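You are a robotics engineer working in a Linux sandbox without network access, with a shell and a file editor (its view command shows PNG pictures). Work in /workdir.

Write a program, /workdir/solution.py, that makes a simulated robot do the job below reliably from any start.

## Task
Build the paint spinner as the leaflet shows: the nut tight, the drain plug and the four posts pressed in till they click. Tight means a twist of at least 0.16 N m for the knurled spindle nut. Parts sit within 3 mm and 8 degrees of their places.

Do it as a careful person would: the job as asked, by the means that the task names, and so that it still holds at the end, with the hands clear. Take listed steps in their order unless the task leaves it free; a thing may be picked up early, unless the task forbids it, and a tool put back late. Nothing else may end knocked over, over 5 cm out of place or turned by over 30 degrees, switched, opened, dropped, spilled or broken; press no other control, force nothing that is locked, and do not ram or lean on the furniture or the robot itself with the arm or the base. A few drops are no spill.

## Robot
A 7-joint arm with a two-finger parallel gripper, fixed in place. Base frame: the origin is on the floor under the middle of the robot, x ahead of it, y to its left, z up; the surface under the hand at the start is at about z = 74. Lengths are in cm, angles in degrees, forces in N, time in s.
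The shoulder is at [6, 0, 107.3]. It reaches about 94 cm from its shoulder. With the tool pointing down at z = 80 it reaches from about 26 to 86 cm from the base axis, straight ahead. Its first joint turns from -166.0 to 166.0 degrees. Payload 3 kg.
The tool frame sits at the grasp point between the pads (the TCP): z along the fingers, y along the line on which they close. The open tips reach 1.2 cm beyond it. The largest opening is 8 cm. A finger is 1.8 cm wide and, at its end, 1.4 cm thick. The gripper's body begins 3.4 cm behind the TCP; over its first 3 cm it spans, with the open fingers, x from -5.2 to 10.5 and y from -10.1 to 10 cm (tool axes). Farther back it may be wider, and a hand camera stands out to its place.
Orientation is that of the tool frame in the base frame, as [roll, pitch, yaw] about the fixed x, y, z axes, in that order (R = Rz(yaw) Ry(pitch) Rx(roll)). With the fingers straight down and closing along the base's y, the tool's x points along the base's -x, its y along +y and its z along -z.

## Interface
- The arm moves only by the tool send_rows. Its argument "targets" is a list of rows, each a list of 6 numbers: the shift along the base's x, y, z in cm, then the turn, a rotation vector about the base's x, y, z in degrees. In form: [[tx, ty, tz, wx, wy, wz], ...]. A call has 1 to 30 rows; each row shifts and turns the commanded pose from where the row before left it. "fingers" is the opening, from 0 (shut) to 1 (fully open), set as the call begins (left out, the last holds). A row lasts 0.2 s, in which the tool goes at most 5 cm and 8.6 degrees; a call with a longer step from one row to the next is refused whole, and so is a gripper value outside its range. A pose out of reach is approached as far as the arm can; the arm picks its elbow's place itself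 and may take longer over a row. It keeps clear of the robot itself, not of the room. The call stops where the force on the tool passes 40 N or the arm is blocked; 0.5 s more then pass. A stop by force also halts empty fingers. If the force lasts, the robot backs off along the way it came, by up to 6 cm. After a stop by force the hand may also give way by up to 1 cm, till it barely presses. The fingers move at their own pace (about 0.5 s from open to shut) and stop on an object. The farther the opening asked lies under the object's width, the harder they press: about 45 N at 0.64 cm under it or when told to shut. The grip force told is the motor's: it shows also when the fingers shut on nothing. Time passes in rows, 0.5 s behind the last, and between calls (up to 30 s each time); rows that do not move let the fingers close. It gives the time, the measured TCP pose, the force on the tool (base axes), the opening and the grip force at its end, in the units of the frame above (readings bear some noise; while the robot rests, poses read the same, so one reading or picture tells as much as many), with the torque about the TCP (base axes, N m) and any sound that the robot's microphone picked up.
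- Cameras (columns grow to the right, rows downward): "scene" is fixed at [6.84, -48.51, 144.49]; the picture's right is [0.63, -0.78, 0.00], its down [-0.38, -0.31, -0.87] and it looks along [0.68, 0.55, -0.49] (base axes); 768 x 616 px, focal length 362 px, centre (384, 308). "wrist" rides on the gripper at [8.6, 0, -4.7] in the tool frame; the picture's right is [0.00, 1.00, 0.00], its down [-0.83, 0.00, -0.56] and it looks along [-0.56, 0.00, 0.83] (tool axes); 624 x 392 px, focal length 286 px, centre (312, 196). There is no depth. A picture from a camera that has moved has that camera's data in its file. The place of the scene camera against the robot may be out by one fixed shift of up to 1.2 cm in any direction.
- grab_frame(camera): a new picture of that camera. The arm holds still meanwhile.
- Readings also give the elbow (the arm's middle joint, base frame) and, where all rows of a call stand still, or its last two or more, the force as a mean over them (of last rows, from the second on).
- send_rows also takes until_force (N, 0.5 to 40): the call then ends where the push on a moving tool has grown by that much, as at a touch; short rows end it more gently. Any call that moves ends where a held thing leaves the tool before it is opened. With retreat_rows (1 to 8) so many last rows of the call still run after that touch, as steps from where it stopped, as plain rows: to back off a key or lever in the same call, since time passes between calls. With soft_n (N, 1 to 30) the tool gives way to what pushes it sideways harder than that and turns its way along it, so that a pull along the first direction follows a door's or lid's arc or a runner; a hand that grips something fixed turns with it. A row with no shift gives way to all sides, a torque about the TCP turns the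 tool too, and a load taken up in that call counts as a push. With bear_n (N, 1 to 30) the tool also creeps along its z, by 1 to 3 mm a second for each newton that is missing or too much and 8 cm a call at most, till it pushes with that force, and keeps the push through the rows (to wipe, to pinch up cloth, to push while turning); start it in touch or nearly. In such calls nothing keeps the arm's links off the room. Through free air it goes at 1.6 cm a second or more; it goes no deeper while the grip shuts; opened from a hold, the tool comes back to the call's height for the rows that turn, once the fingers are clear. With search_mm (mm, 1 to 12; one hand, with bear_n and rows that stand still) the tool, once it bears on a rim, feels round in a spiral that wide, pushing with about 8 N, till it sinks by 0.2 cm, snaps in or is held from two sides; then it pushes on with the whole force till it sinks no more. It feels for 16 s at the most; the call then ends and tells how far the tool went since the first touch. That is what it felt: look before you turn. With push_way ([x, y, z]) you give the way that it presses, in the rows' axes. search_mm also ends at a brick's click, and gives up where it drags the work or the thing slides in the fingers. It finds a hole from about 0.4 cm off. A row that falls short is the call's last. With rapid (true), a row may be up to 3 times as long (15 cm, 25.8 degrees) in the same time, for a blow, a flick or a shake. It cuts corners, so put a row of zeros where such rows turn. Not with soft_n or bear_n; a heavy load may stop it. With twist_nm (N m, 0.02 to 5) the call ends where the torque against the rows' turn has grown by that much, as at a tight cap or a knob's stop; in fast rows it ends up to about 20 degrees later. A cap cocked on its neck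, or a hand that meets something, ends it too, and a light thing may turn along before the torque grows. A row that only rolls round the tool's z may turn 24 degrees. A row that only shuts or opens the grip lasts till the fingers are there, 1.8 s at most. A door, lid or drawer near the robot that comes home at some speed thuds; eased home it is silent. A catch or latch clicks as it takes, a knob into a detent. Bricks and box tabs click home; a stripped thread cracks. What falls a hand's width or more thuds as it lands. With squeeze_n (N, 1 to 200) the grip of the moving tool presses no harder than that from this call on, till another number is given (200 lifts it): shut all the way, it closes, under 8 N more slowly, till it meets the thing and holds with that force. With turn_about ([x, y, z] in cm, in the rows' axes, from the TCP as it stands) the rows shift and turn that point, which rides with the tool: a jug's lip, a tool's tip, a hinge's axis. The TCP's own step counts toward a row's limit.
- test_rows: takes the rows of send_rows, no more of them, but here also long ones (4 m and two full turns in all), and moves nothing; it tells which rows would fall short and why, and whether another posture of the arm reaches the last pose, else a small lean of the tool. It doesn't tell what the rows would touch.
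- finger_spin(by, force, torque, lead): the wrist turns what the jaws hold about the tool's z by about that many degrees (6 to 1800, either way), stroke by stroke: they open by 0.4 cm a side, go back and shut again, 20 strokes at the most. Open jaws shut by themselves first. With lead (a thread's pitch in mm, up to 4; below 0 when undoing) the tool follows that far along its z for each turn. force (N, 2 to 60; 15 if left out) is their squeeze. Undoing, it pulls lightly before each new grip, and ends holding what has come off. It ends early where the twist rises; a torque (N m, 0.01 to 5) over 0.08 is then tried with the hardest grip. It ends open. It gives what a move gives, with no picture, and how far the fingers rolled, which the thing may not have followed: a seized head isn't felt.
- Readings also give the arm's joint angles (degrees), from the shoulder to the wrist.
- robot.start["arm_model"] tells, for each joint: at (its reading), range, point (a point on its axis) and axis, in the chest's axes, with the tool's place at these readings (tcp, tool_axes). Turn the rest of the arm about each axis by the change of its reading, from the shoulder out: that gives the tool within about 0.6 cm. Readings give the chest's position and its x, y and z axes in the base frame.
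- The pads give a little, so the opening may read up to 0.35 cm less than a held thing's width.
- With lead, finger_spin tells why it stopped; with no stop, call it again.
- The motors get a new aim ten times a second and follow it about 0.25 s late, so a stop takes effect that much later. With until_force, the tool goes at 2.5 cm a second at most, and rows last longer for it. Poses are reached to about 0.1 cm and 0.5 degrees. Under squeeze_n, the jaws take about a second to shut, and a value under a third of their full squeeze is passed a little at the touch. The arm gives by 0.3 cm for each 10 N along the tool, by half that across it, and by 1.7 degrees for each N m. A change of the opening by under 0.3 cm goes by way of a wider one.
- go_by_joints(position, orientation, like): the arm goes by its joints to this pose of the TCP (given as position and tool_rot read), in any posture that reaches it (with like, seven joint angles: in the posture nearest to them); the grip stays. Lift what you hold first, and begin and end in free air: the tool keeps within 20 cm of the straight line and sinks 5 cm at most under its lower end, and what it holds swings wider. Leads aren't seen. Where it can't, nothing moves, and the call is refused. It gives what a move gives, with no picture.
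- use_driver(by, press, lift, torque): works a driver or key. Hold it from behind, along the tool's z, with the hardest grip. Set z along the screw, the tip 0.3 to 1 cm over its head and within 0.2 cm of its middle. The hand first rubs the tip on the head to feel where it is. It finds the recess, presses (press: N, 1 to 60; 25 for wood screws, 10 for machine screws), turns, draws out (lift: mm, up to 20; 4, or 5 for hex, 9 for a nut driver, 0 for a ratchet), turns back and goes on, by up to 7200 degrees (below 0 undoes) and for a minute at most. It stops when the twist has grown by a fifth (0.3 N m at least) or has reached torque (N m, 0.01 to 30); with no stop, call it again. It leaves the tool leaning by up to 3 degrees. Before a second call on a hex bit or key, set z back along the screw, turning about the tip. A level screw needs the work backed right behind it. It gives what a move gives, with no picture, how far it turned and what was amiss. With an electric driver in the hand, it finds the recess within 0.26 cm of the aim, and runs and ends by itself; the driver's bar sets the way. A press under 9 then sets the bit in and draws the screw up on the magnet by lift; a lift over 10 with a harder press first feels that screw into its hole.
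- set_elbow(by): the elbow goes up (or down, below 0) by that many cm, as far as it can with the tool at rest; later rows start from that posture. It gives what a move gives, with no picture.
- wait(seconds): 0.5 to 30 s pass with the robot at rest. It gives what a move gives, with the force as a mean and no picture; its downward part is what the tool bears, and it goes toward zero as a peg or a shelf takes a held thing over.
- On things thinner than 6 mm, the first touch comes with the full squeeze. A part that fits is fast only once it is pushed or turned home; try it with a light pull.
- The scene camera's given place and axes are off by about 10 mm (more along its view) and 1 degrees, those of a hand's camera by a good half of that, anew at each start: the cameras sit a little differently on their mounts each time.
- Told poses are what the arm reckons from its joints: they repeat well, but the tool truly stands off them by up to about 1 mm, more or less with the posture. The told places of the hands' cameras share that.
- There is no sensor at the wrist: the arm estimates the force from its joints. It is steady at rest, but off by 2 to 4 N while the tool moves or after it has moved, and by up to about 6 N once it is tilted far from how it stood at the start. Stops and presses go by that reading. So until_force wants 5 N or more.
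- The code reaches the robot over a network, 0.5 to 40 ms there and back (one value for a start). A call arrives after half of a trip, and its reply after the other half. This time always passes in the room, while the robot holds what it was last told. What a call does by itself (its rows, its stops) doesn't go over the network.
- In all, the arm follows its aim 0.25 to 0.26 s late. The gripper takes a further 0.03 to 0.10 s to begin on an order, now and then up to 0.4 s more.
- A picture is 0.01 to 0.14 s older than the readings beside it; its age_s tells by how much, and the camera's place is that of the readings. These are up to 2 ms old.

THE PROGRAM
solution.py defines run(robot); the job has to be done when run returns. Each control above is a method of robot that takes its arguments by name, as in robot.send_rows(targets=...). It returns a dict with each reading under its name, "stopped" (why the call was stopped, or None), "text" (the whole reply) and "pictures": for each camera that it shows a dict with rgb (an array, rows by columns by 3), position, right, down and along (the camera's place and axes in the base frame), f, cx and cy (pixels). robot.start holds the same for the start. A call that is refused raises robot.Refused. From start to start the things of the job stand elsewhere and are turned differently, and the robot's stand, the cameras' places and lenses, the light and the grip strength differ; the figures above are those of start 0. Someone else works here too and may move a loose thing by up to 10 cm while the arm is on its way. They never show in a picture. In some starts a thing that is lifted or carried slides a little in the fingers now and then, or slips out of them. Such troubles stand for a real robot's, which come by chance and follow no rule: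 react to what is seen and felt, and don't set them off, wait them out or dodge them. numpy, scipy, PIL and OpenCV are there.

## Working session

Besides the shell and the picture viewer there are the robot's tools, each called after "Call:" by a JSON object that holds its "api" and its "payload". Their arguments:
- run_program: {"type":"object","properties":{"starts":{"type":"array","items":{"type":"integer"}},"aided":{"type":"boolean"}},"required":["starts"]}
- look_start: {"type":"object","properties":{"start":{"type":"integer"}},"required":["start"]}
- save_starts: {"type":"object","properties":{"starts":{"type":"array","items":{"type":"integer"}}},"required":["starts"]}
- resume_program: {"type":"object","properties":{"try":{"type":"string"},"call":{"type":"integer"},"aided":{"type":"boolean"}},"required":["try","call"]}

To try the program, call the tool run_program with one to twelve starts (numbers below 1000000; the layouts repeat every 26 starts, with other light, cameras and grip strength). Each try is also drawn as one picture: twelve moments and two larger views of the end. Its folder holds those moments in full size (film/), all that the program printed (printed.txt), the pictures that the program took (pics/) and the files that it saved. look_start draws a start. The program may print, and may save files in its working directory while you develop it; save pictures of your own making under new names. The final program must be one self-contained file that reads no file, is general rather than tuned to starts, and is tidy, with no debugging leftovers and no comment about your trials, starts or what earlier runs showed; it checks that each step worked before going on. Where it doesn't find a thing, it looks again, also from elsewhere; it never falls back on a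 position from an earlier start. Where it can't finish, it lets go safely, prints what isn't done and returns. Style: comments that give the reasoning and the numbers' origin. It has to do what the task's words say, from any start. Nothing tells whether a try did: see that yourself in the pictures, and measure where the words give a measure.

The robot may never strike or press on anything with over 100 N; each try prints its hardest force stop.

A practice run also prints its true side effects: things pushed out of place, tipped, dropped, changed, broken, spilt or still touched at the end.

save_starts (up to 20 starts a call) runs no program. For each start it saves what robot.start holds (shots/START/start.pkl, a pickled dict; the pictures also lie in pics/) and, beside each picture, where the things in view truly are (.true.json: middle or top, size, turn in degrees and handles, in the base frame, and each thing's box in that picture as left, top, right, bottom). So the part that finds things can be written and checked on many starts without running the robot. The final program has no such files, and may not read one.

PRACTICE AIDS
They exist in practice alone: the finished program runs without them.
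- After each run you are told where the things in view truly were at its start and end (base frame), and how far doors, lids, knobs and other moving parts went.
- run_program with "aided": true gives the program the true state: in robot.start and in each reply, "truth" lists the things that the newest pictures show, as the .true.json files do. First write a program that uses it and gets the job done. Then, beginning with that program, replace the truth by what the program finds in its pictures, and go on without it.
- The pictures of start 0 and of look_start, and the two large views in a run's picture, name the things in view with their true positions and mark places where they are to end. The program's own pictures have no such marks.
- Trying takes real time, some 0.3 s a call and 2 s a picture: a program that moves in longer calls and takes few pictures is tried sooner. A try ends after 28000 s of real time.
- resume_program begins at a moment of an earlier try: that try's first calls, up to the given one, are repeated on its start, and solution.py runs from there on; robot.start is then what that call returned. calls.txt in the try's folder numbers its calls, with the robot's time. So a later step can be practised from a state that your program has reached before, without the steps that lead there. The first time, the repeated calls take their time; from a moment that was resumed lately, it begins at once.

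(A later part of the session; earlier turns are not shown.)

```bash
cd /workdir && cat runs/057_start154/out.txt | cut -c1-260 | head -150; cat runs/057_start154/printed.txt | tail
```

```text
   0 pick yellow post cost 0.0 lean 0/0 play 1.8 at [43.03 27.28 76.6 ]
   4   confirm support 0.91 yellow post true [43.1, 27.3, 75.6] err [-0.1  -0.03  0.05] tilt 0/0
  15 ~ send_rows [62.97, 26.89, 91.09] F [-1.0, 1.2, -1.8] w 7.99 thud  
  15 LOSE drop yellow post true [77.0, 33.5, 88.1] err [-14.03  -6.61   2.04] tilt 0/0
  15 !!! DROPPED yellow post [62.96 26.97 91.  ]
  22 mount yellow post 1
  28     sits support 0.86 yellow post true [77.0, 33.5, 88.1] err [-0.03  0.01 -0.06] tilt 0/0
  28   !!! SITS NOT yellow post true [77.0, 33.5, 88.1] err [-0.06  0.01 -0.06] tilt 0/0 | foot [68.98 32.97]  [ 0.06 -0.01  0.  ] tilt 0/0 yaw -0  [-0.04  0.02  0.  ] tilt 0/0 yaw -0
  35   inspected yellow post true [77.0, 33.5, 88.1] err [-0.03 -0.01 -0.06] tilt 0/0
  35   pick yellow post cost 0.0 lean 0/0 play 1.8 at [76.97 33.49 88.99]
  39     confirm support 0.84 yellow post true [77.0, 33.5, 88.1] err [-0.05  0.01 -0.06] tilt 0/0
  45     ~ send_rows [77.02, 33.46, 91.13] F [-1.8, 1.5, -3.1] w 1.43 pop  
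  52   grip: held yellow post true [77.0, 33.6, 89.5] err [-0.04 -0.06 -0.02] tilt 0/0
  53   ~ send_rows [77.1, 33.53, 88.6] F [0.9, 1.4, 1.9] w 1.43 snap  stopped in row 3: it sank and bears again, or is held from two sides; the commanded pose is now the measured one
  62   sits yellow post true [76.9, 33.5, 88.1] err [0.04 0.01 0.05] tilt 0/0 | foot [68.98 32.97]  [ 0.   -0.03  0.  ] tilt 0/0 yaw -0  [0.05 0.01 0.  ] tilt 0/0 yaw -0
  62 mount yellow post 0
  62   seek yellow post
  80     inspected yellow post true [63.1, 26.8, 78.0] err [-0.07 -0.03  0.13] tilt 0/0
  80 retrieve yellow post
  80   loosen
  87     ~ finger_spin [69.03, 32.92, 89.32] F [0.1, 2.4, -2.1] w 4.29  -720.0 
  92     ~ finger_spin [69.01, 32.96, 89.53] F [1.0, 1.2, -0.3] w 4.19  -720.0 
  96     ~ finger_spin [68.98, 32.95, 89.4] F [-1.3, 1.9, -1.1] w 4.19  -720.0 
 100     ~ finger_spin [68.98, 32.94, 89.42] F [-0.9, 1.4, -0.4] w 4.24  -710.0 
 104     ~ finger_spin [68.92, 32.9, 89.86] F [-1.3, 0.2, -2.6] w 2.73  -350.0 it has come off its thread and is still held
 105     ~ send_rows [68.93, 32.95, 89.39] F [1.4, 1.0, -2.1] w 2.75   stopped in row 7: the force on the tool changed by as much as was asked; the commanded pose now lies on the row's line, as far along as the tool got
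 106   shift nut
 106     pick nut cost 0.0 lean 0/0 play 1.8 at [68.98 32.97 89.65]
 115       confirm support 0.77 nut true [69.0, 33.0, 89.0] err [-0.13 -0.07  0.  ] tilt 0/0
 121     set_down
 138       inspected nut true [43.8, 37.7, 74.7] err [-0.06  0.03  0.  ] tilt 0/0
 138   shift washer
 138     pick washer cost 1.1 lean 5/5 play 1.8 at [68.92 32.99 88.66]
 141       confirm support 0.95 washer true [68.9, 33.0, 87.3] err [-0.02 -0.01  0.  ] tilt 0/0
 152     set_down
 171       inspected washer true [49.7, 49.7, 74.1] err [-0.05  0.01  0.  ] tilt 0/0
 171   shift yellow arm
 171     pick yellow arm cost 1.1 lean 0/0 play 1.8 at [65.46 32.78 87.75]
 176       confirm support 0.25 yellow arm true [69.0, 33.0, 86.8] err [-0.1  -0.04  0.  ] tilt 0/0 yaw 4
 176       LOSE confirm yellow arm true [69.0, 33.0, 86.8] err [-0.05  0.01  0.  ] tilt 0/0 yaw 6
 176 !!! Setback: the yellow arm has moved. 
 186 retrieve yellow post
 186   seek yellow arm
 201     inspected yellow arm true [69.0, 33.0, 86.8] err [-0.07  0.02 -0.01] tilt 1/0 yaw -0
 201   shift yellow arm
 201     nudge yellow arm
 201     shift red arm
 201       nudge red arm
 209         LOSE find_again red arm true [68.9, 33.0, 86.0] err [ 0.   -0.03  0.  ] tilt 0/0 yaw 3
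 209         seek red arm
 225           !!! NOT THERE red arm true [68.9, 33.0, 86.0] err [ 0.06  0.02 -0.07] tilt 1/0 yaw -0
 255           !!! NOT THERE red arm true [68.9, 33.0, 86.0] err [ 0.04  0.05 -0.07] tilt 1/0 yaw -0
 296           !!! NOT THERE red arm true [68.9, 33.0, 86.0] err [ 0.07  0.03 -0.07] tilt 0/0 yaw -0
 341           !!! NOT THERE red arm true [68.9, 33.0, 86.0] err [ 0.11  0.05 -0.01] tilt 2/0 yaw -0
 341 !!! Setback: the red arm is not to be seen. 
 348 retrieve yellow post
 348   shift yellow arm
 348     nudge yellow arm
 356       LOSE find_again yellow arm true [69.0, 33.0, 86.8] err [-0.07  0.02 -0.01] tilt 1/0 yaw -0
 356       seek yellow arm
 370         inspected yellow arm true [69.0, 33.0, 86.8] err [-0.07  0.03 -0.01] tilt 1/0 yaw -0
 370   shift red arm
 370     nudge red arm
 378       LOSE find_again red arm true [68.9, 33.0, 86.0] err [ 0.06  0.05 -0.08] tilt 0/0 yaw -0
 378       seek red arm
 393         !!! NOT THERE red arm true [68.9, 33.0, 86.0] err [ 0.05  0.05 -0.08] tilt 0/0 yaw -0
 422         !!! NOT THERE red arm true [68.9, 33.0, 86.0] err [ 0.05  0.06 -0.03] tilt 4/0 yaw -0
 463         !!! NOT THERE red arm true [68.9, 33.0, 86.0] err [ 0.09  0.03 -0.12] tilt 0/0 yaw -0
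 509         !!! NOT THERE red arm true [68.9, 33.0, 86.0] err [ 0.09  0.04 -0.07] tilt 1/0 yaw -0
 509 !!! Setback: the red arm is not to be seen. 
 517 retrieve yellow post
 517   shift yellow arm
 517     nudge yellow arm
 526       LOSE find_again yellow arm true [69.0, 33.0, 86.8] err [-0.07  0.03 -0.01] tilt 1/0 yaw -0
 526       seek yellow arm
 541         inspected yellow arm true [69.0, 33.0, 86.8] err [-0.07  0.02 -0.02] tilt 1/0 yaw -0
 541   shift red arm
 541     nudge red arm
 549       LOSE find_again red arm true [68.9, 33.0, 86.0] err [ 0.05  0.04 -0.1 ] tilt 1/0 yaw -0
 549       seek red arm
 564         !!! NOT THERE red arm true [68.9, 33.0, 86.0] err [ 0.02  0.03 -0.05] tilt 0/0 yaw -0
 593         !!! NOT THERE red arm true [68.9, 33.0, 86.0] err [ 0.05  0.06 -0.04] tilt 4/0 yaw -0
 634         !!! NOT THERE red arm true [68.9, 33.0, 86.0] err [ 0.04  0.02 -0.08] tilt 0/0 yaw -1
 679         !!! NOT THERE red arm true [68.9, 33.0, 86.0] err [ 0.15 -0.1  -0.16] tilt 1/0 yaw 1
 679 !!! Setback: the red arm is not to be seen. 
 686 retrieve yellow post
 686   shift yellow arm
 686     nudge yellow arm
 694       LOSE find_again yellow arm true [69.0, 33.0, 86.8] err [-0.07  0.02 -0.02] tilt 1/0 yaw -0
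 694       seek yellow arm
 708         inspected yellow arm true [69.0, 33.0, 86.8] err [-0.1   0.02 -0.02] tilt 1/0 yaw -0
 708   seek red arm
 722     !!! NOT THERE red arm true [68.9, 33.0, 86.0] err [ 0.07  0.05 -0.1 ] tilt 1/0 yaw -0
 750     !!! NOT THERE red arm true [68.9, 33.0, 86.0] err [ 0.05  0.04 -0.08] tilt 3/0 yaw -0
 791     !!! NOT THERE red arm true [68.9, 33.0, 86.0] err [ 0.09  0.04 -0.14] tilt 0/0 yaw -0
 837     !!! NOT THERE red arm true [68.9, 33.0, 86.0] err [ 0.08  0.05 -0.06] tilt 1/0 yaw -0
 837 !!! Setback: the red arm is not to be seen. 
 845 retrieve yellow post
 845   shift yellow arm
 845     nudge yellow arm
 854       LOSE find_again yellow arm true [69.0, 33.0, 86.8] err [-0.1   0.02 -0.02] tilt 1/0 yaw -0
 854       seek yellow arm
 869         inspected yellow arm true [69.0, 33.0, 86.8] err [-0.08  0.03 -0.02] tilt 1/0 yaw -0
 869   shift red arm
 869     nudge red arm
 877       LOSE find_again red arm true [68.9, 33.0, 86.0] err [ 0.05  0.07 -0.06] tilt 1/0 yaw -0
 877       seek red arm
 892         !!! NOT THERE red arm true [68.9, 33.0, 86.0] err [ 0.06  0.03 -0.07] tilt 2/0 yaw -0
 921         !!! NOT THERE red arm true [68.9, 33.0, 86.0] err [ 0.06  0.06 -0.03] tilt 4/0 yaw -0
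 962         !!! NOT THERE red arm true [68.9, 33.0, 86.0] err [ 0.09  0.03 -0.08] tilt 0/0 yaw -0
1008         !!! NOT THERE red arm true [68.9, 33.0, 86.0] err [ 0.11  0.03 -0.08] tilt 1/0 yaw -0
1008 !!! Setback: the red arm is not to be seen. 
1016 retrieve yellow post
1016   shift yellow arm
1016     nudge yellow arm
1025       LOSE find_again yellow arm true [69.0, 33.0, 86.8] err [-0.08  0.03 -0.02] tilt 1/0 yaw -0
1025       seek yellow arm
1040         inspected yellow arm true [69.0, 33.0, 86.8] err [-0.09  0.02 -0.04] tilt 1/0 yaw -0
1040   shift red arm
1040     nudge red arm
1048       LOSE find_again red arm true [68.9, 33.0, 86.0] err [ 0.02  0.06 -0.03] tilt 0/0 yaw -0
1048       seek red arm
1063         !!! NOT THERE red arm true [68.9, 33.0, 86.0] err [ 0.06  0.06 -0.08] tilt 0/0 yaw -0
1092         !!! NOT THERE red arm true [68.9, 33.0, 86.0] err [ 0.04  0.06 -0.05] tilt 2/0 yaw -0
1133         !!! NOT THERE red arm true [68.9, 33.0, 86.0] err [ 0.1   0.04 -0.08] tilt 3/0 yaw -0
1179         !!! NOT THERE red arm true [68.9, 33.0, 86.0] err [ 0.08  0.03 -0.05] tilt 2/0 yaw -0
1179 !!! Setback: the red arm is not to be seen. 
1187 retrieve yellow post
1187   shift yellow arm
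1187     nudge yellow arm
1196       LOSE find_again yellow arm true [69.0, 33.0, 86.8] err [-0.09  0.02 -0.04] tilt 1/0 yaw -0
1196       seek yellow arm
1211         inspected yellow arm true [69.0, 33.0, 86.8] err [-0.08 -0.   -0.01] tilt 1/0 yaw -0
1211   shift red arm
1211     nudge red arm
1219       LOSE find_again red arm true [68.9, 33.0, 86.0] err [ 0.06  0.04 -0.12] tilt 0/0 yaw -0
1219       seek red arm
1234         !!! NOT THERE red arm true [68.9, 33.0, 86.0] err [ 0.06  0.04 -0.11] tilt 0/0 yaw -0
1263         !!! NOT THERE red arm true [68.9, 33.0, 86.0] err [ 0.03  0.06 -0.07] tilt 1/0 yaw -0
1306         !!! NOT THERE red arm true [68.9, 33.0, 86.0] err [ 0.09  0.04 -0.13] tilt 1/0 yaw -0
1353         !!! NOT THERE red arm true [68.9, 33.0, 86.0] err [ 0.07  0.02 -0.07] tilt 0/0 yaw -0
1353 !!! Setback: the red arm is not to be seen. 
1355 !!! Not done: red arm not in place, yellow arm not in place, washer not in place, nut not in place, red post not in place, red post not in place, yellow post not in place, yellow post not in place, nut not tight. 
1355 END clock 3696.9 cpu 838 pictures 435
```

View /workdir/runs/057_start154/film.png

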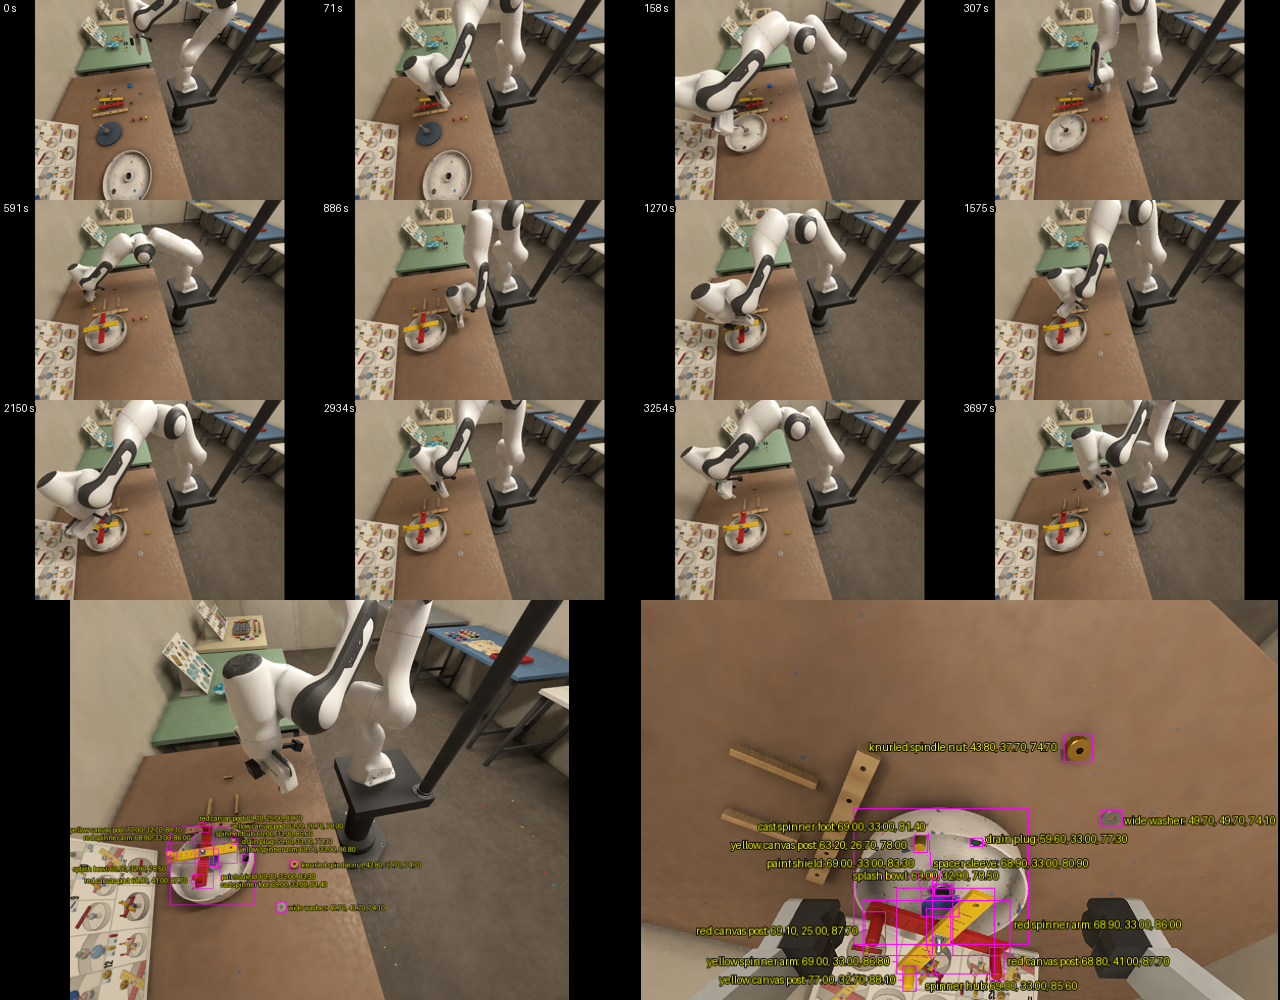

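```bash
cd /workdir && cat src/h_bench.py; cat tmp/mc2.txt | tail -40
```

```text
# ---------------------------------------------------------------- the table and what is on it

# Large and bright things are looked for first, since each one found explains pixels away.
PARTS = ("bowl", "red arm", "yellow arm", "shield", "hub", "plug", "sleeve", "nut",
         "red post", "red post", "yellow post", "yellow post", "bearing", "washer")
AREA = lattice(np.arange(-15, 115, 0.4), np.arange(-105, 105, 0.4), [TABLE])[:, :, 0]
# The sides from which a thing is looked at, as (yaw from its bearing, lean).
TWO_SIDES = ((-45, -10), (45, -10))
THREE_SIDES = ((-60, -10), (0, -10), (60, -10))
ALL_SIDES = ((-90, 10), (-45, -20), (0, 0), (45, 15), (90, -20), (140, -20))
LENS_SPREAD = 0.8  # about how far the camera may be off on its mount, in cm and in degrees
# The heights of the faces that a fallen part may come to lie on.
LEDGES = {"foot": 1.88, "bowl": BOWL_FLOOR, **{kind: SHAPES[kind].height for kind in ("rack", "red arm", "yellow arm")}}
HEADROOM = 5.5  # over the table, on every way: no loose part is as tall, wherever it has been put


class Bench:
    """What is known to be on the table, and the hand's ways above it."""

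    def __init__(self, robot):
        self.arm = Arm(robot)
        self.fixtures, self.built, self.loose = [], [], []
        self.shunned = []  # spots that look free, but have proved awkward
        self.missing, self.vain_searches, self.doubted = [Thing(kind) for kind in PARTS], 0, np.zeros(3)
        self.foot = self.table = self.back = self.held = self.grip = self.held_width = None

    def others(self, *things):
        others = without(self.fixtures + self.built + self.loose, self.held, *things)
        return others + [post for thing in others for post in thing.riders]

    def fitted(self, kind):
        return [thing for thing in self.built if thing.kind == kind]

    def obstacles(self, *left_out):
        return Obstacles(self.others(*left_out), self.arm.lens)

    def lose(self, part):
        if part in self.loose:
            self.loose.remove(part)
            self.missing.append(part)

    def ground(self, points):
        """The points, each set down on the first ledge below it, or else on the table."""
        lowered = np.where(Z > 0, TABLE, points)
        for thing in self.others():
            if thing.kind in LEDGES and thing.pose.tilt < 3:
                level = np.where(Z > 0, thing.pose.p[2] + LEDGES[thing.kind], points)
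                over = (thing.shape.gap(thing.pose.into(level - Z * 0.1)) < 0) & (level[..., 2] < points[..., 2])
                lowered = np.where(over[..., None], np.maximum(level, lowered), lowered)
        return lowered

    def place(self, part, pose):
        part.pose = pose
        if part in self.missing:
            self.missing.remove(part)
            self.loose.append(part)

    # ------------------------------------------------------------ moving

    def check_hold(self):
        """Keeps track of the held part, and notices if it has slipped out or swung round."""
        arm, part = self.arm, self.held
        if not part:
            return
        part.pose, empty = arm.pose @ self.grip.inverse(), min(self.held_width, part.shape.height) / 4
        if arm.opening > max(empty, self.held_width - 0.6):
            return
        arm.send([STILL] * 4, arm.aim)  # the fingers may still be closing
        if arm.opening < empty:
            self.held = None
            self.lose(part)
            raise Setback(f"the {part.kind} slipped out of the fingers")
        self.hold_by_faces(part)
        raise Setback(f"the {part.kind} has swung round in the fingers")

    def hold_by_faces(self, part):
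        """Notes that a part has reared up between the pads, which were to hold it by its sides."""
        tool, axis = self.arm.pose, part.pose.axis
        across = tool.R[:, 1] * np.copysign(1, tool.R[:, 1] @ axis)
        part.put(part.centre + across * (across @ (tool.p - part.centre)), swing(axis, across) @ part.pose.R)
        self.held, self.grip, self.held_width = part, part.pose.inverse() @ tool, self.arm.opening

    def check_move(self, arrived):
        self.check_hold()
        if not arrived:
            raise Setback(f"the hand did not get through ({self.arm.stopped or 'it fell short'})")

    def is_free(self, tool, obstacles):
        if self.held:
            load = Thing(self.held.kind, tool @ self.grip.inverse())
            if load.lowest < TABLE + HEADROOM or obstacles.gap(load.shape, load.pose) < 1.4:
                return False
        return tool.p[2] - TIP > TABLE + HEADROOM and obstacles.room(tool, FULL_OPENING, 0) > 1

    def raised(self, way):
        """The poses of a way, each raised till it is free; none if it is barred. A load stays low."""
        obstacles, heights = self.obstacles(), []
        for pose in way:
            levels = np.arange(max(TABLE + HEADROOM, 0 if self.held else pose.p[2]), TABLE + 60)
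            heights.append(next((z for z in levels if self.is_free(pose.at_height(z), obstacles)), None))
            if not heights[-1]:
                return []
        return [pose.at_height(z) for pose, z in zip(way, ndimage.maximum_filter1d(heights, 3))]

    def free_way(self, goal, step):
        """The poses from above the hand to above the goal.

        A load goes round by a corner rather than over something tall, so that it wouldn't fall far.
        """
        start = self.arm.aim
        ways = [sweep(start, goal, step)]
        for a, b in ((start, goal), (goal, start)) if self.held else ():
            corner = from_polar(np.r_[to_polar(a)[0], to_polar(b)[1:]])
            ways.append(sweep(start, corner, step) + sweep(corner, goal, step))
        ways = list(filter(None, (self.raised([start, *way]) for way in ways)))
        if not ways:
            raise Setback("there is no free way for the hand")
        return min(ways, key=lambda way: sum((pose.p[2] - TABLE) ** 2 for pose in way))

    def travel(self, goal):
        """Goes to a pose in free air. Empty fingers open on the way, out of the camera's sight."""
        arm, step = self.arm, 1.8 if self.held else 3.5
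        start, *way = self.free_way(goal, step)
        if start.p[2] > arm.aim.p[2]:
            self.check_move(arm.follow([start], step / 1.5))
        for k in range(0, len(way), 10):
            self.check_move(arm.follow(way[k:k + 10], 1.3 * step, **({} if self.held else {"fingers": 1.0})))
            arm.square_up(12)
        if length(goal.p - arm.aim.p) > 0.01:
            self.check_move(arm.follow([goal], step / 1.5))
        arm.settle(goal, 0.17)

    # ------------------------------------------------------------ looking

    def look(self):
        """Takes a picture, and notices any loose part that ought to show in it but doesn't."""
        view = self.arm.look()
        for part in without(self.loose, self.held):
            share, visible = colour_support(part, [view], self.fixtures + self.built + self.loose)
            if visible > 0.7 and share < 0.2 and length(part.centre - view.camera.p) < 40:
                self.lose(part)
        return view

    def views_of(self, point, distance, sides):
        """Pictures of the point from the given sides, or from as near to each as the hand can go."""
        obstacles, views = self.obstacles(), []
        for yaw, lean in sides if to_polar(self.arm.aim)[5] < 0 else sides[::-1]:
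            options = (viewpoint(point, bearing_of(point) + yaw * share, lean + extra, distance + farther)
                       for share in (1, 0.6, 0.3) for farther in (0, 4, 8) for extra in (0, 10, -10, 20, 30))
            pose = next((pose for pose in options if strain(pose) < 1.5 and self.is_free(pose, obstacles)), None)
            if pose:
                self.travel(pose)
                views.append(self.look())
        if not views:
            raise Setback("the camera can't be brought to the place")
        return views

    def views_along(self, bearings, distance, height, lean):
        """Pictures with the camera on an arc round the robot, taken from the nearer end on."""
        views = []
        for bearing in sorted(bearings, reverse=bool(bearing_of(self.arm.aim.p) > np.mean(bearings))):
            R = hand_turn(bearing, lean)
            self.travel(Pose(around(bearing, distance, TABLE + height) - R @ MOUNT.p, R))
            views.append(self.look())
        return views

    def views_of_table(self, again):
        """Two arcs of overlapping pictures over the table; a little elsewhere each time again."""
        bearings = heading((AREA[self.table & (abs(range_of(AREA) - 75) < 1)] - SHOULDER).T)
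        low, high = np.percentile(bearings, (5, 95))
        stops = np.linspace(low, high, int((high - low) / 20) + 2 + again)
        return (self.views_along(stops, 64 - 3 * again, 26, -12)
                + self.views_along((stops[1:] + stops[:-1]) / 2, 45 - 3 * again, 26, -12))

    def measure_foot(self, foot, lens_spread=0):
        """Looks at the foot from all sides, and fits it first by its colour, then by its edges."""
        views, level = self.views_of(foot.pose.p + Z * 9, 22, ALL_SIDES), (3, 3, 0, 0, 0, 0)
        fit([foot], views, level, (100, 30, 10), lens_spread=lens_spread, pair=View.match_patch)
        fit([foot], views, level, (6, 4, 2, 2), self.others(), lens_spread)
        return views

    def find_foot(self, again):
        """Finds the foot from afar. Measuring it tells how the camera sits on its mount, too."""
        lens = self.arm.lens
        lens.set(np.zeros(6))
        wide = self.views_along(np.linspace(-60, 90, 6 + again), 27 + 3 * again, 33, 0)
        lens.balance(wide)
        coarse = AREA[::3, ::3]
        for spot in Scan(wide, []).spots("foot", coarse, range_of(coarse) < 95)[:1 + again]:
            foot = Thing("foot", Pose(spot))
            close = self.measure_foot(foot, LENS_SPREAD)
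            for view in wide + close:
                view.mask_fingers()
            if support(foot, close, []) > FOUND:
                return foot, wide + close
            lens.set(np.zeros(6))
        raise Setback("the foot is not to be seen")

    def survey(self, again):
        """Maps the table: the foot, the leaflet, the wooden stand and the parts."""
        self.built = []
        self.foot, views = self.find_foot(again)
        self.built, self.table = [self.foot], Scan(views, []).table(AREA)
        views += self.views_of_table(again)
        fit([self.foot], views, STANDING, (5, 3, 2), lens_spread=LENS_SPREAD)
        scan = Scan(views, [self.foot])
        self.table = scan.table(AREA)
        leaflet = scan.leaflet(AREA, self.table)
        _, along, before = np.moveaxis(leaflet.pose.into(AREA), -1, 0)
        self.table &= ((before > 0.5) | (abs(along) > 22)) & (range_of(AREA) < 105)
        rack = Scan(views, [self.foot, leaflet]).find("rack", AREA, self.table)[1]
        if not rack:
            raise Setback("the wooden stand is not to be seen")
        self.back = leaflet.pose.yaw + wrap(rack.pose.yaw - leaflet.pose.yaw, 180)
        self.fixtures = [leaflet, rack] + [Thing(kind, upright(rack.pose.p, self.back) @ at) for kind, at in STAND]
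        self.search(views, self.table)
        # Many things at many depths tell the lens's place better than the foot alone.
        standing = [self.foot, rack] + [part for part in self.loose if part.pose.tilt < 0.01]
        fit(standing, views, STANDING, (3, 2), self.others(), lens_spread=LENS_SPREAD)
        for part in without(self.loose, *standing):
            fit([part], views, ANYHOW, (3, 2), self.others())

    def search(self, views, allowed):
        """Looks for the missing parts storey by storey: on the table, in the bowl, on the spinner's arms."""
        storeys = [self.ground(AREA + Z * ceiling) for ceiling in (2, 6, 20)]
        fresh = np.diff([storey[..., 2] for storey in storeys], axis=0, prepend=0) > 0
        for part in list(self.missing):
            scan = Scan(views, self.others())
            finds = [scan.find(part.kind, storey, new) for storey, new in zip(storeys, fresh & allowed) if new.any()]
            if part.shape.colour == GREY and self.fitted("bowl"):
                finds += [scan.trace(part.kind, storey[new]) for storey, new in zip(storeys[1:], fresh[1:]) if new.any()]
            if part.pose.p.any():  # it may only have turned where it was
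                finds.append(scan.identify(part.kind, np.r_[part.centre[:2], part.lowest]))
            found = max([(FOUND, None), *finds], key=first)[1]
            if found:
                self.place(part, found.pose)

    def searches(self, part):
        """Yields views and the area to search in them: round the part's last place, then the whole table."""
        if part.pose.p.any():
            last = np.r_[part.centre[:2], TABLE]
            yield self.views_of(last, 30, THREE_SIDES), self.table & (length(AREA - last) < 22)
        for bowl in self.fitted("bowl"):  # which hides much, both inside and underneath
            yield self.views_of(bowl.centre, 26, ALL_SIDES), length(AREA - bowl.centre) < 22
        for again in (1, 2):
            yield self.views_of_table(again), self.table

    def seek(self, part):
        """Looks for a missing part till a close look bears a find out."""
        for views, allowed in self.searches(part):
            self.search(views, allowed)
            if part in self.loose and self.is_there(part):
                self.vain_searches = 0
                return
        self.vain_searches += 1
        raise Setback(f"the {part.kind} is not to be seen")

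    def is_there(self, part):
        """Measures a loose part from close by. Tells whether it is still about where it was."""
        views = self.views_of(part.centre, 16 + part.shape.ball, THREE_SIDES)
        scan = Scan(views, self.others(part))
        self.lose(part)
        score, seen = max(scan.judge(copy.copy(part), part.pose.tilt > 0.01),
                          scan.identify(part.kind, self.ground(part.centre + Z * 0.3)), key=first)
        if score > FOUND:
            self.place(part, seen.pose)
            follow_riders(part, views)
        return score > FOUND

    def inspect(self, part):
        if part in self.missing or not self.is_there(part):
            self.seek(part)

    def find_again(self, part):
        self.lose(part)
        self.seek(part)

    def clearance(self, part, points):
        """How far the points are from all else but the part, seen from above."""
        taken = np.vstack([self.obstacles(part).points, *self.shunned])
        return cKDTree(taken[:, :2]).query(points[..., :2])[0]

    def free_spot(self, part):
        """A place on the table, in easy reach and near the part, with room for it and the fingers."""
        inland = ndimage.distance_transform_edt(self.table)[::3, ::3] * length(AREA[1, 0] - AREA[0, 0])
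        spots, inland = AREA[::3, ::3][inland > 0], inland[inland > 0]
        room = np.min([self.clearance(part, spots), inland - 5, length(spots - self.foot.pose.p) - 18], 0) - part.shape.ball
        remote = np.maximum(abs(range_of(spots) - 60) - 8, 0)
        return spots[np.argmax(np.minimum(room, 6) - 0.2 * remote - 0.02 * length(spots - part.centre))]


FAIL 4 048_start143 drop yellow post tilt 90 spindle 7.0 az -110 z 2.5 range 68: nut:0.0 >0 washe:1.1 >0 yello:1.1 >0 redar:1.1 >0 nudge6 redar:0.4 yello:0.2 washe:0.0 nut:0.0 nut:0.0 >0 washe:1.1 >0 yello:1.1 >0 redar:1.1 >0 yello:13.1 >90 redar:0.4 yello:0.2 washe:0.0 17s
FAIL 10 048_start144 drop yellow post tilt 90 spindle 4.8 az 142 z 2.5 range 63: nut:0.0 >0 washe:1.1 >0 yello:1.1 >0 redar:1.1 >0 nudge3 redar:0.3 yello:0.2 washe:0.0 nut:0.0 nut:0.0 >0 washe:1.1 >0 yello:1.1 >0 redar:1.1 >0 [the fingers can't get ] [the fingers can't get ] [the fingers can't get ] 68s
FAIL 17 048_start143 drop red post tilt 90 spindle 10.7 az -107 z 2.5 range 67: nut:0.0 >0 washe:1.1 >0 nudge6 nudge13 yello:0.0 >0 redar:0.3 yello:0.2 washe:0.0 nut:0.0 nut:0.0 >0 washe:1.1 >0 yello:1.1 >0 redar:1.1 >0 nudge4 redar:0.4 yello:0.2 washe:0.0 46s
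FAIL 31 044_start115 drop yellow post tilt 90 spindle 7.6 az -150 z 2.5 range 66: nut:0.0 >0 washe:1.1 >0 nudge6 yello:0.1 >0 nudge6 redar:1.2 yello:0.3 washe:0.0 nut:0.0 nut:0.0 >0 washe:1.1 >0 yello:1.1 >0 redar:1.1 >0 nudge4 redar:0.3 yello:0.3 washe:0.0 40s
FAIL 42 040_start104 drop red post tilt 90 spindle 8.4 az -101 z 2.5 range 71: nut:0.0 >0 washe:1.1 >0 yello:1.1 >0 nudge6 redar:0.6 >0 redar:0.8 yello:0.2 washe:0.0 nut:0.0 nut:0.0 >0 washe:1.1 >0 yello:1.1 >0 redar:1.1 >0 redpo:12.5 >90 redar:0.8 yello:0.2 washe:0.0 7s
FAIL 46 044_start114 drop yellow post tilt 90 spindle 6.8 az 143 z 2.5 range 68: nut:0.0 >0 washe:1.1 >0 nudge6 yello:0.0 >0 redar:1.1 >0 redar:0.4 yello:0.2 washe:0.0 nut:0.0 nut:0.0 >0 washe:1.1 >0 yello:1.1 >0 redar:1.1 >0 yello:12.2 >90 redar:0.4 yello:0.2 washe:0.0 6s
ok   55 048_start150 move red post tilt 0 spindle 26.7 az -36 z 0.0 range 90: [the red post is beyond] nut:0.0 >0 washe:1.1 >0 yello:1.1 >0 redar:1.1 >0 redar:14.0 >0 rake redar:0.3 yello:0.2 washe:0.0 nut:0.0 redpo:0.2 31s
FAIL 56 044_start108 drop red post tilt 90 spindle 3.2 az 32 z 2.5 range 68: nut:0.0 >0 washe:1.1 >0 nudge13 nudge13 yello:0.0 >0 redar:0.3 yello:0.2 washe:0.0 nut:0.0 nut:0.0 >0 washe:1.1 >0 yello:1.1 >0 redar:1.1 >0 [the fingers can't get ] [the fingers can't get ] [the fingers can't get ] 58s
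ok   74 /040_start93 drop yellow post tilt 90 spindle 7.5 az -119 z 2.4 range 66: nut:0.0 >0 washe:1.1 >0 yello:1.1 >0 redar:1.1 >0 yello:12.3 >90 redar:0.3 yello:0.2 washe:0.0 nut:0.0 yello:0.1 yello:3.8 3s
ok   98 044_start107 move yellow post tilt 0 spindle 42.4 az -46 z 0.0 range 93: [the yellow post is bey] nut:0.0 >0 washe:1.1 >0 yello:1.1 >0 redar:1.1 >0 yello:12.7 >0 rake redar:0.3 yello:0.2 washe:0.0 nut:0.0 yello:0.1 28s
FAIL 101 044_start106 drop yellow post tilt 90 spindle 4.5 az -137 z 2.5 range 62: nut:0.0 >0 washe:1.1 >0 yello:1.1 >0 redar:1.1 >0 nudge4 redar:0.3 yello:0.2 washe:0.0 nut:0.0 nut:0.0 >0 washe:1.1 >0 yello:1.1 >0 redar:1.1 >0 [the fingers can't get ] [the fingers can't get ] [the fingers can't get ] 59s
ok   114 /040_start92 drop red post tilt 90 spindle 8.7 az -116 z 2.5 range 60: nut:0.0 >0 washe:1.1 >0 yello:1.1 >0 redar:1.2 >0 redpo:13.6 >90 redar:0.8 yello:0.2 washe:0.0 nut:0.0 redpo:0.0 redpo:2.5 3s
```

```bash
cd /workdir && diff -r tmp/src_056 src | head -250; cat src/g_plan.py
```

```text
diff -r tmp/src_056/c_parts.py src/c_parts.py
61a62
>         self.riders = []  # the posts that stay in an arm while it is off the spinner again
86a88,92
> 
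> 
> def sockets(arm):
>     """The poses of the posts in an arm's two holes."""
>     return [arm.pose @ Pose((x, 0, arm.shape.height - PEGS["red post"])) for x in (-ARM_HOLE, ARM_HOLE)]
diff -r tmp/src_056/d_fit.py src/d_fit.py
257a258,265
> def follow_riders(arm, views):
>     """Finds the holes in which an arm's riders are, as it may have been turned end for end."""
>     free = sockets(arm)
>     for post in arm.riders:
>         post.pose = max(free, key=lambda pose: support(Thing(post.kind, pose), views, [arm]))
>         free.remove(post.pose)
> 
> 
diff -r tmp/src_056/h_bench.py src/h_bench.py
28c28,29
<         return without(self.fixtures + self.built + self.loose, self.held, *things)
---
>         others = without(self.fixtures + self.built + self.loose, self.held, *things)
>         return others + [post for thing in others for post in thing.riders]
265a267
>             follow_riders(part, views)
diff -r tmp/src_056/i_job.py src/i_job.py
276d275
< REMOVABLE = ("red arm", "yellow arm", "washer")
285c284
<         self.home = self.drain = self.fallen = None
---
>         self.home = self.drain = self.stranded = None
287a287,289
>     def arm_for(self, kind):
>         return self.fitted(kind.replace("post", "arm"))[0]
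> 
293,294c295,296
<             arm = self.fitted(kind.replace("post", "arm"))[0]
<             holes = [arm.pose.out([x, 0, arm.shape.height - PEGS[kind]]) for x in (-ARM_HOLE, ARM_HOLE)]
---
>             holes = [socket.p for socket in sockets(self.arm_for(kind))
>                      if all(length(socket.p - post.pose.p) > ARM_HOLE for post in self.fitted(kind))]
296,297c298
<             holes.sort(key=lambda hole: -hole @ toward(self.back + 45))
<             return Pose(holes[len(self.fitted(kind))])
---
>             return Pose(max(holes, key=lambda hole: hole @ toward(self.back + 45)))
384a386,387
>         for arm in rotor[1:3]:
>             follow_riders(arm, views)
435,436c438,439
<         if self.built[-1].kind in REMOVABLE and self.from_spindle(part) < BOWL_WALL and 0 < over_floor < 2:
<             self.fallen = part
---
>         if self.fitted("red arm") and self.from_spindle(part) < BOWL_WALL and 0 < over_floor < 2:
>             self.stranded = part
486,489c489,501
<     def fish_out(self, part):
<         """Gets a part out of the bowl. The arms bar the hand from there, and have to come off again."""
<         while self.built[-1].kind in REMOVABLE:
<             self.loose.append(self.built.pop())
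---
>     def rake(self, part):
>         if self.fitted("yellow arm"):
>             self.stranded = part
>             raise Setback(f"the {part.kind} is beyond reach")
>         return super().rake(part)
> 
>     def retrieve(self, part):
>         """Gets a stranded part back. The arms come off for that: they bar the bowl, and serve as rakes."""
>         while self.fitted("red arm"):
>             top = self.built[-1]
>             if top.kind == "nut":
>                 self.loosen()
>             (self.arm_for(top.kind).riders if top.kind in PEGS else self.loose).append(self.built.pop())
495c507
<         self.fallen = None
---
>         self.stranded = None
505c517
<         posts = [Thing("red post", Pose(arm.pose.out(X * x))) for arm in (red, yellow) for x in (-ARM_HOLE, ARM_HOLE)]
---
>         posts = [Thing("red post", socket) for socket in sockets(red) + sockets(yellow)]
562a575,597
>     def spin_nut(self, angle, torque):
>         """Turns the nut. The hand drifts off the axis meanwhile, so two turns at a time are enough."""
>         # At this height the pads cover the nut over its whole run, and keep off the washer.
>         tool = Pose(self.foot.pose.p + Z * (NUT_HOME + 1.65), hand_turn(bearing_of(self.foot.pose.p) + 45))
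>         if length(tool.p - self.arm.pose.p) > 1:
>             self.travel(tool.shifted(Z * 4))
>         self.come_down(tool, 2 * SHAPES["nut"].radius + 1.5 * PLAY)
>         self.arm.settle(tool)
>         self.arm.spin(angle, torque, float(np.copysign(PITCH, angle)))
>         return tool
> 
>     def loosen(self):
>         """Runs the nut up till it sits loose on the thread's end."""
>         arm, nut, self.nut_is_tight = self.arm, self.fitted("nut")[0], False
>         for _ in range(6):
>             tool = self.spin_nut(-720, 5 * TIGHT)
>             if arm.opening < 2 * nut.shape.radius + 0.2:  # the fingers keep hold of what has come off
>                 arm.feel(arm.aim.at_height(tool.p[2]), 0.1)
>                 arm.open(arm.opening + PLAY)
>                 nut.pose = self.seat("nut")
>                 return
>         raise Setback("the nut does not come off")
> 
564c599
<         """Runs the nut down two turns at a time, as the hand drifts off the axis meanwhile."""
---
>         """Runs the nut down, and measures both its twist and its height."""
566,568d600
<         # At this height the pads cover the nut over its whole run, and keep off the washer.
<         tool = Pose(home + Z * 1.65, hand_turn(bearing_of(home) + 45))
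<         self.travel(tool.shifted(Z * 4))
570,572c602
<             self.come_down(tool, 2 * nut.shape.radius + 1.5 * PLAY)
<             arm.settle(tool)
<             arm.spin(720, 1.5 * TIGHT, PITCH)
---
>             self.spin_nut(720, 1.5 * TIGHT)
584a615,616
>         for thing in list(self.built):
>             self.built, thing.riders = self.built + thing.riders, []
604c636,638
<         if self.fitted("bowl") and not self.bowl_is_turned:
---
>         if self.stranded:
>             self.retrieve(self.stranded)
>         elif self.fitted("bowl") and not self.bowl_is_turned:
608,609d641
<         elif self.fallen:
<             self.fish_out(self.fallen)
620c652
<         for _ in range(2 * len(ORDER)):
---
>         for _ in range(3 * len(ORDER)):
# ---------------------------------------------------------------- room for the hand

# Boxes as (low corner, high corner), measured in pictures of the robot. Those of the hand are in
# the tool's frame and mirrored in y; a finger's y counts from its pad.
FINGER = np.array([[(-0.9, 0, -1), (0.9, 1.45, TIP)], [(-1.05, 0.3, -2), (1.05, 2.1, -0.8)],
                   [(-1.15, 0.9, -3.5), (1.15, 2.7, -1.8)]])
HAND = np.array([[(-2, -10.2, -6), (2, 10.2, -3.45)], [(-2.8, -10.3, -12), (2.8, 10.3, -6)],
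                 [(-5.3, -1.8, -9), (0, 1.8, -4.9)], [(0, -0.7, -11), (9, 0.7, -6.5)],
                 [(-4, -9.6, -16.5), (4, 9.6, -11.8)], [(-4.5, -4.5, -21), (4.5, 4.5, -11.5)]])
CAMERA = np.array([[(-1.5, -1.5, -3.5), (1.5, 1.5, 0)]])
WRIST = np.array([[(-5, -5.7, -8), (9, 5.7, 5.2)]])
FOREARM_BOXES = np.array([[(-5.5, -13, -24), (5.5, -4, 5.5)], [(-6, -6, -40), (6, 6, -12)]])
TIGHTEST, AMPLE = 0.1, 0.7  # room that will just do, and room that leaves no doubt


def box_gap(boxes, points, rounding=0.0):
    """The least distance of the points from the boxes, whose edges are rounded with that radius."""
    points = np.ascontiguousarray(points.T)
    beyond = np.maximum(boxes[:, 0, :, None] - points, points - boxes[:, 1, :, None]) + rounding
    return np.sqrt(np.sum(np.maximum(beyond, 0) ** 2, 1).min(initial=np.inf)) - rounding


def box_bottom(boxes, frame):
    return frame.p[2] + (boxes * frame.R[2]).min(1).sum(-1).min()


class Obstacles:
    """Things as points. Each counts as solid down to the table, so a free pose is free above too."""

    def __init__(self, things, lens):
        self.lens, layers = lens, [np.zeros((0, 3))]
        for thing in things:
            skin = thing.pose.out(thing.shape.skin)
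            layers += [skin - Z * drop for drop in np.arange(0, 1 if thing.kind == "leaflet" else 15, 2)]
        points = np.vstack(layers)
        points = points[points[:, 2] > TABLE + 0.1]
        # One point in each small cell will do; the highest, since the hand comes from above.
        points = points[np.argsort(-points[:, 2])]
        self.points = points[np.unique(np.round(points / [0.15, 0.15, 1.5]), axis=0, return_index=True)[1]]
        self.tree = cKDTree(self.points)

    @functools.lru_cache(maxsize=1)
    def beside(self, tool):
        """The least gap round all but the fingers, and the points near those, in the tool's frame.

        Gaps count for less the less exactly that part of the robot is known.
        """
        near = self.points[self.tree.query_ball_point(tool.out(-Z * 8), 17)]
        camera, arm, gaps = tool @ MOUNT @ self.lens.offset, posture(tool), []
        for boxes, rounding, frame, points, doubt in (
                (HAND, 0.5, tool, near, 1.5), (CAMERA, 0, camera, near, 1.5),
                (WRIST, 3, arm.wrist, self.points, 3), (FOREARM_BOXES, 3, arm.forearm, self.points, 3)):
            bottom = box_bottom(boxes, frame)
            gap = box_gap(boxes, frame.into(points[points[:, 2] > bottom - 1.5 * doubt]), rounding)
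            gaps.append(min(bottom - TABLE, gap) / doubt)
        local = tool.into(near[length(near - tool.p) < 9])
        return min(gaps), np.where(Y > 0, abs(local), local)

    def room(self, tool, opening, closed):
        """The least gap round the robot while the fingers go between the two openings."""
        gap, points = self.beside(tool)
        return min(gap, box_gap(FINGER + np.outer([closed, opening], Y) / 2, points))

    def gap(self, shape, pose):
        return shape.gap(pose.into(self.points)).min(initial=np.inf)

    def covers(self, part):
        """Whether something lies on the part or hangs over it."""
        return any(self.gap(part.shape, part.pose.shifted(Z * lift)) < -0.05 for lift in np.arange(0.6, 5, 0.1))

    def cost(self, tool, opening, closed):
        """How awkward the pose is: 0 if easy, endless if it can't be taken."""
        effort = strain(tool)
        room = self.room(tool, opening, closed) if effort < np.inf else 0
        return effort + 5 * max(AMPLE - room, 0) ** 2 if room >= TIGHTEST else np.inf


# ---------------------------------------------------------------- choosing grips

# Where a part is held: its wall's stretch along its axis, a point in that stretch, and how far
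# beyond the TCP that point lies. The fingertips have to stay above what the part is set on.
Hold = collections.namedtuple("Hold", "low high point depth")
HOLDS = {
    "bowl": Hold(2, 5, 3.6, 0),
    "plug": Hold(0.5, 2.7, 2.5, 0.35),
    "sleeve": Hold(0, 1.5, 0.75, 0.45),
    "bearing": Hold(0, 1, 0.5, 0.45),
    "shield": Hold(0, 0.8, 0.4, 0.45),
    "hub": Hold(0, 1.6, 1.2, 0.3),
    "red arm": Hold(0, 0.8, 0.4, 0.85),
    "yellow arm": Hold(0, 0.8, 0.4, 0.85),
    "washer": Hold(0, 0.2, 0.1, 0.75),
    "nut": Hold(0, 1.4, 0.9, 0.45),
    "red post": Hold(0.7, 4.1, 3.3, 0),
    "yellow post": Hold(0.7, 3.3, 2.6, 0),
}
LEANS = (-2.5, 2.5, *range(-60, 61, 5))
PLAY = 0.9  # how much wider than a part the fingers open

# tool is the hand's pose as it takes the part, and grip is that pose in the part's frame.
Plan = collections.namedtuple("Plan", "cost tool grip width opening")
NO_PLAN = Plan(np.inf, None, None, 0, 0)


def alike(kind, pose):
    """The poses in which the part would be just as it is in this one."""
    step = 180 if "arm" in kind else 90 if kind == "hub" else 10
    if step == 10:
        pose = Pose(pose.p, turn(Z * heading(pose.axis)) @ turn(Y * pose.tilt))
    flips = [Pose()] + [SHAPES[kind].flip] * (kind in REVERSIBLE)
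    return [pose @ flip @ upright(0 * Z, spin) for flip in flips for spin in range(0, 360, step)]


def pinches(kind, pose):
    """Where and along what the fingers may close on a part in this pose, with a cost for each."""
    middle, (along, across, axis) = pose.out(Z * HOLDS[kind].point), pose.R.T
    if kind == "bowl":
        return [(middle + BOWL_WALL * across, side * across, 0) for side in (1, -1)]
    ways = [(middle, turn(axis * spin) @ across, 0) for spin in range(0, 90 if kind == "hub" else 1, 10)]
    if SHAPES[kind].height < 1 and abs(across[2]) > 0.15 and abs(along[2]) < 0.25:
        # A plate that lies aslant can also be held by its edges: good enough to lay it down elsewhere.
        lower_edge = middle - Z * min(abs(across[2]), 0.5) * SHAPES[kind].corners[0][:, 1].max()
        ways.append((lower_edge, unit(np.cross(Z, along)), 0.5 + 2 * abs(across[2])))
        if abs(across[2]) > 0.95:
            ways.append((middle + Z * 0.5, axis, 3.5))  # on edge in a slot of the stand, only its top is free
    # An arm that lies face down is best taken at one end, and turned over on the other.
    # Otherwise a hold far from the middle is a last resort, as the arm may droop in it.
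    offs = {0: 0, 1: 0.3, 2: 0.6, 3.5: 1.05, 5.5: 5, 7: 6} if "arm" in kind else {0: 0}
    if "arm" in kind and pose.tilt > 160:
        offs[ARM_HOLE] = 2.4
    return [(point + off * along, way, cost + offs[abs(off)] + 4 * abs(way[2]))
            for off in sorted({side * off for off in offs for side in (1, -1)})
            for point, way, cost in ways if abs(way[2]) < 0.25]


def grips(part, cover):
    """Yields a plan, its surroundings not yet weighed, for each way in which the part can be held."""
    hold, thin, floor = HOLDS[part.kind], is_flat_washer(part), max(part.lowest, TABLE)
    for pose in alike(part.kind, part.pose):
        if part.kind in REVERSIBLE and pose.tilt > 100:
            continue
        wall = np.outer(np.linspace(hold.low, hold.high, 12) - hold.point, pose.axis)
        for point, across, cost in pinches(part.kind, pose):
            down = unit(across * across[2] - Z)
            plumb = np.c_[np.cross(across, down), across, down]
            width = 0.35 if part.kind == "bowl" else np.ptp(pose.out(part.shape.corners[0]) @ across)
            # The pads have to cover the part's wall, and by more where its weight has leverage.
            margin = cover * (0.1 if thin else 0.25 + 0.016 * length((point - part.centre) * LEVEL))
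            for lean, aside in itertools.product(LEANS, (0,) if part.shape.ball > 4 else (0, 0.5, -0.5)):
                R = plumb @ turn(Y * lean)
                tool = Pose(point - R @ [aside, 0, hold.depth], R)
                tips = TIP * -R[2, 2] + 0.9 * abs(R[2, 0]) + (width / 2 + 2) * abs(R[2, 1])
                tool.p[2] = max(tool.p[2], floor + tips + (0.02 if thin else 0.18))
                x, _, z = tool.into(point + wall).T
                if np.min([0.9 - abs(x), TIP - z, z + 1], 0).max() > margin:
                    # Two middling leans, where it is taken and where it is set upright, beat one large one.
                    leans = np.array([abs(lean), np.degrees(np.arccos(np.clip(-tool.axis @ pose.axis, -1, 1)))]) / 80
                    yield Plan(cost + leans.sum() + 2 * leans @ leans + 2 * abs(aside),
                               tool.shifted(Z * 0.2 * thin), pose.inverse() @ tool, width, width)


def best_target(grip, width, targets, obstacles, limit=np.inf):
    """Of the targets, each a cost and a pose of the part, the cheapest for this grip under the limit."""
    options = []
    for cost, pose in targets:
        tool = pose @ grip
        if tool.axis[2] < 0.1:
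            # The wrist's roll costs a little, which keeps the camera on the robot's side.
            options.append((cost + abs(wrap(heading(tool.R[:, 1]) - 90 - bearing_of(tool.p))) / 600, tool, pose))
    best = np.inf, None
    for cost, tool, pose in sorted(options, key=first):
        if cost >= min(limit, best[0]):
            break
        best = min(best, (cost + obstacles.cost(tool, width + PLAY, width), pose), key=first)
    return best


def plan(part, targets_for, obstacles, cover=1):
    """The best grip in which the part can be both taken and brought to one of that grip's targets."""
    best, endings = NO_PLAN, {}
    if obstacles.covers(part):
        return best
    for cost, tool, grip, width, _ in sorted(grips(part, cover), key=first):
        if cost >= best.cost:
            break
        key = tuple(np.round(np.r_[grip.p, grip.R.ravel()], 2))
        if cost + endings.get(key, 0) >= best.cost:
            continue
        taking, opening = min((extra + obstacles.cost(tool, width + play, width), width + play)
                              for play, extra in ((2 * PLAY, 0), (PLAY, 0.2), (PLAY / 2, 1)))
        if key not in endings and cost + taking < best.cost:
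            endings[key] = best_target(grip, width, targets_for(grip), obstacles, best.cost - cost)[0]
        best = min(best, Plan(cost + taking + endings.get(key, np.inf), tool, grip, width, opening), key=first)
    return best


def resting(kind, spot, grip):
    """Targets on the table: upright, or as nearly so as the hand can come in this grip.

    A pin let go aslant would topple and roll (a post from 7 degrees on, the plug from 19), so it is
    either stood up or laid down. The shield, or an arm held by its end, may be stood on edge,
    halfway to being turned over.
    """
    targets, hinge = [], unit(np.cross(grip.axis, -Z) + 1e-6 * Y)
    at_end = abs(grip.p[0]) > ARM_HOLE
    pivot = -X * ARM_END * np.sign(grip.p[0]) * at_end
    if kind in PEGS:
        tilts = (0, 90, 105, 120) + (4, 8, 12) * (kind == "plug")
    else:
        tilts = range(0, 90, 10) if at_end else (*range(0, 190, 10), 95)
    for tilt in tilts:
        R = turn(hinge * tilt)
        part = Thing(kind).put((pivot - R @ pivot) * LEVEL, R)
        if at_end or not part.is_on_edge or kind == "shield" and 90 <= tilt <= 100:
            cost = (tilt > 0) + tilt / 15
            targets += [(cost, upright(spot - Z * part.lowest, yaw) @ part.pose) for yaw in range(0, 360, 20)]
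    return targets
```

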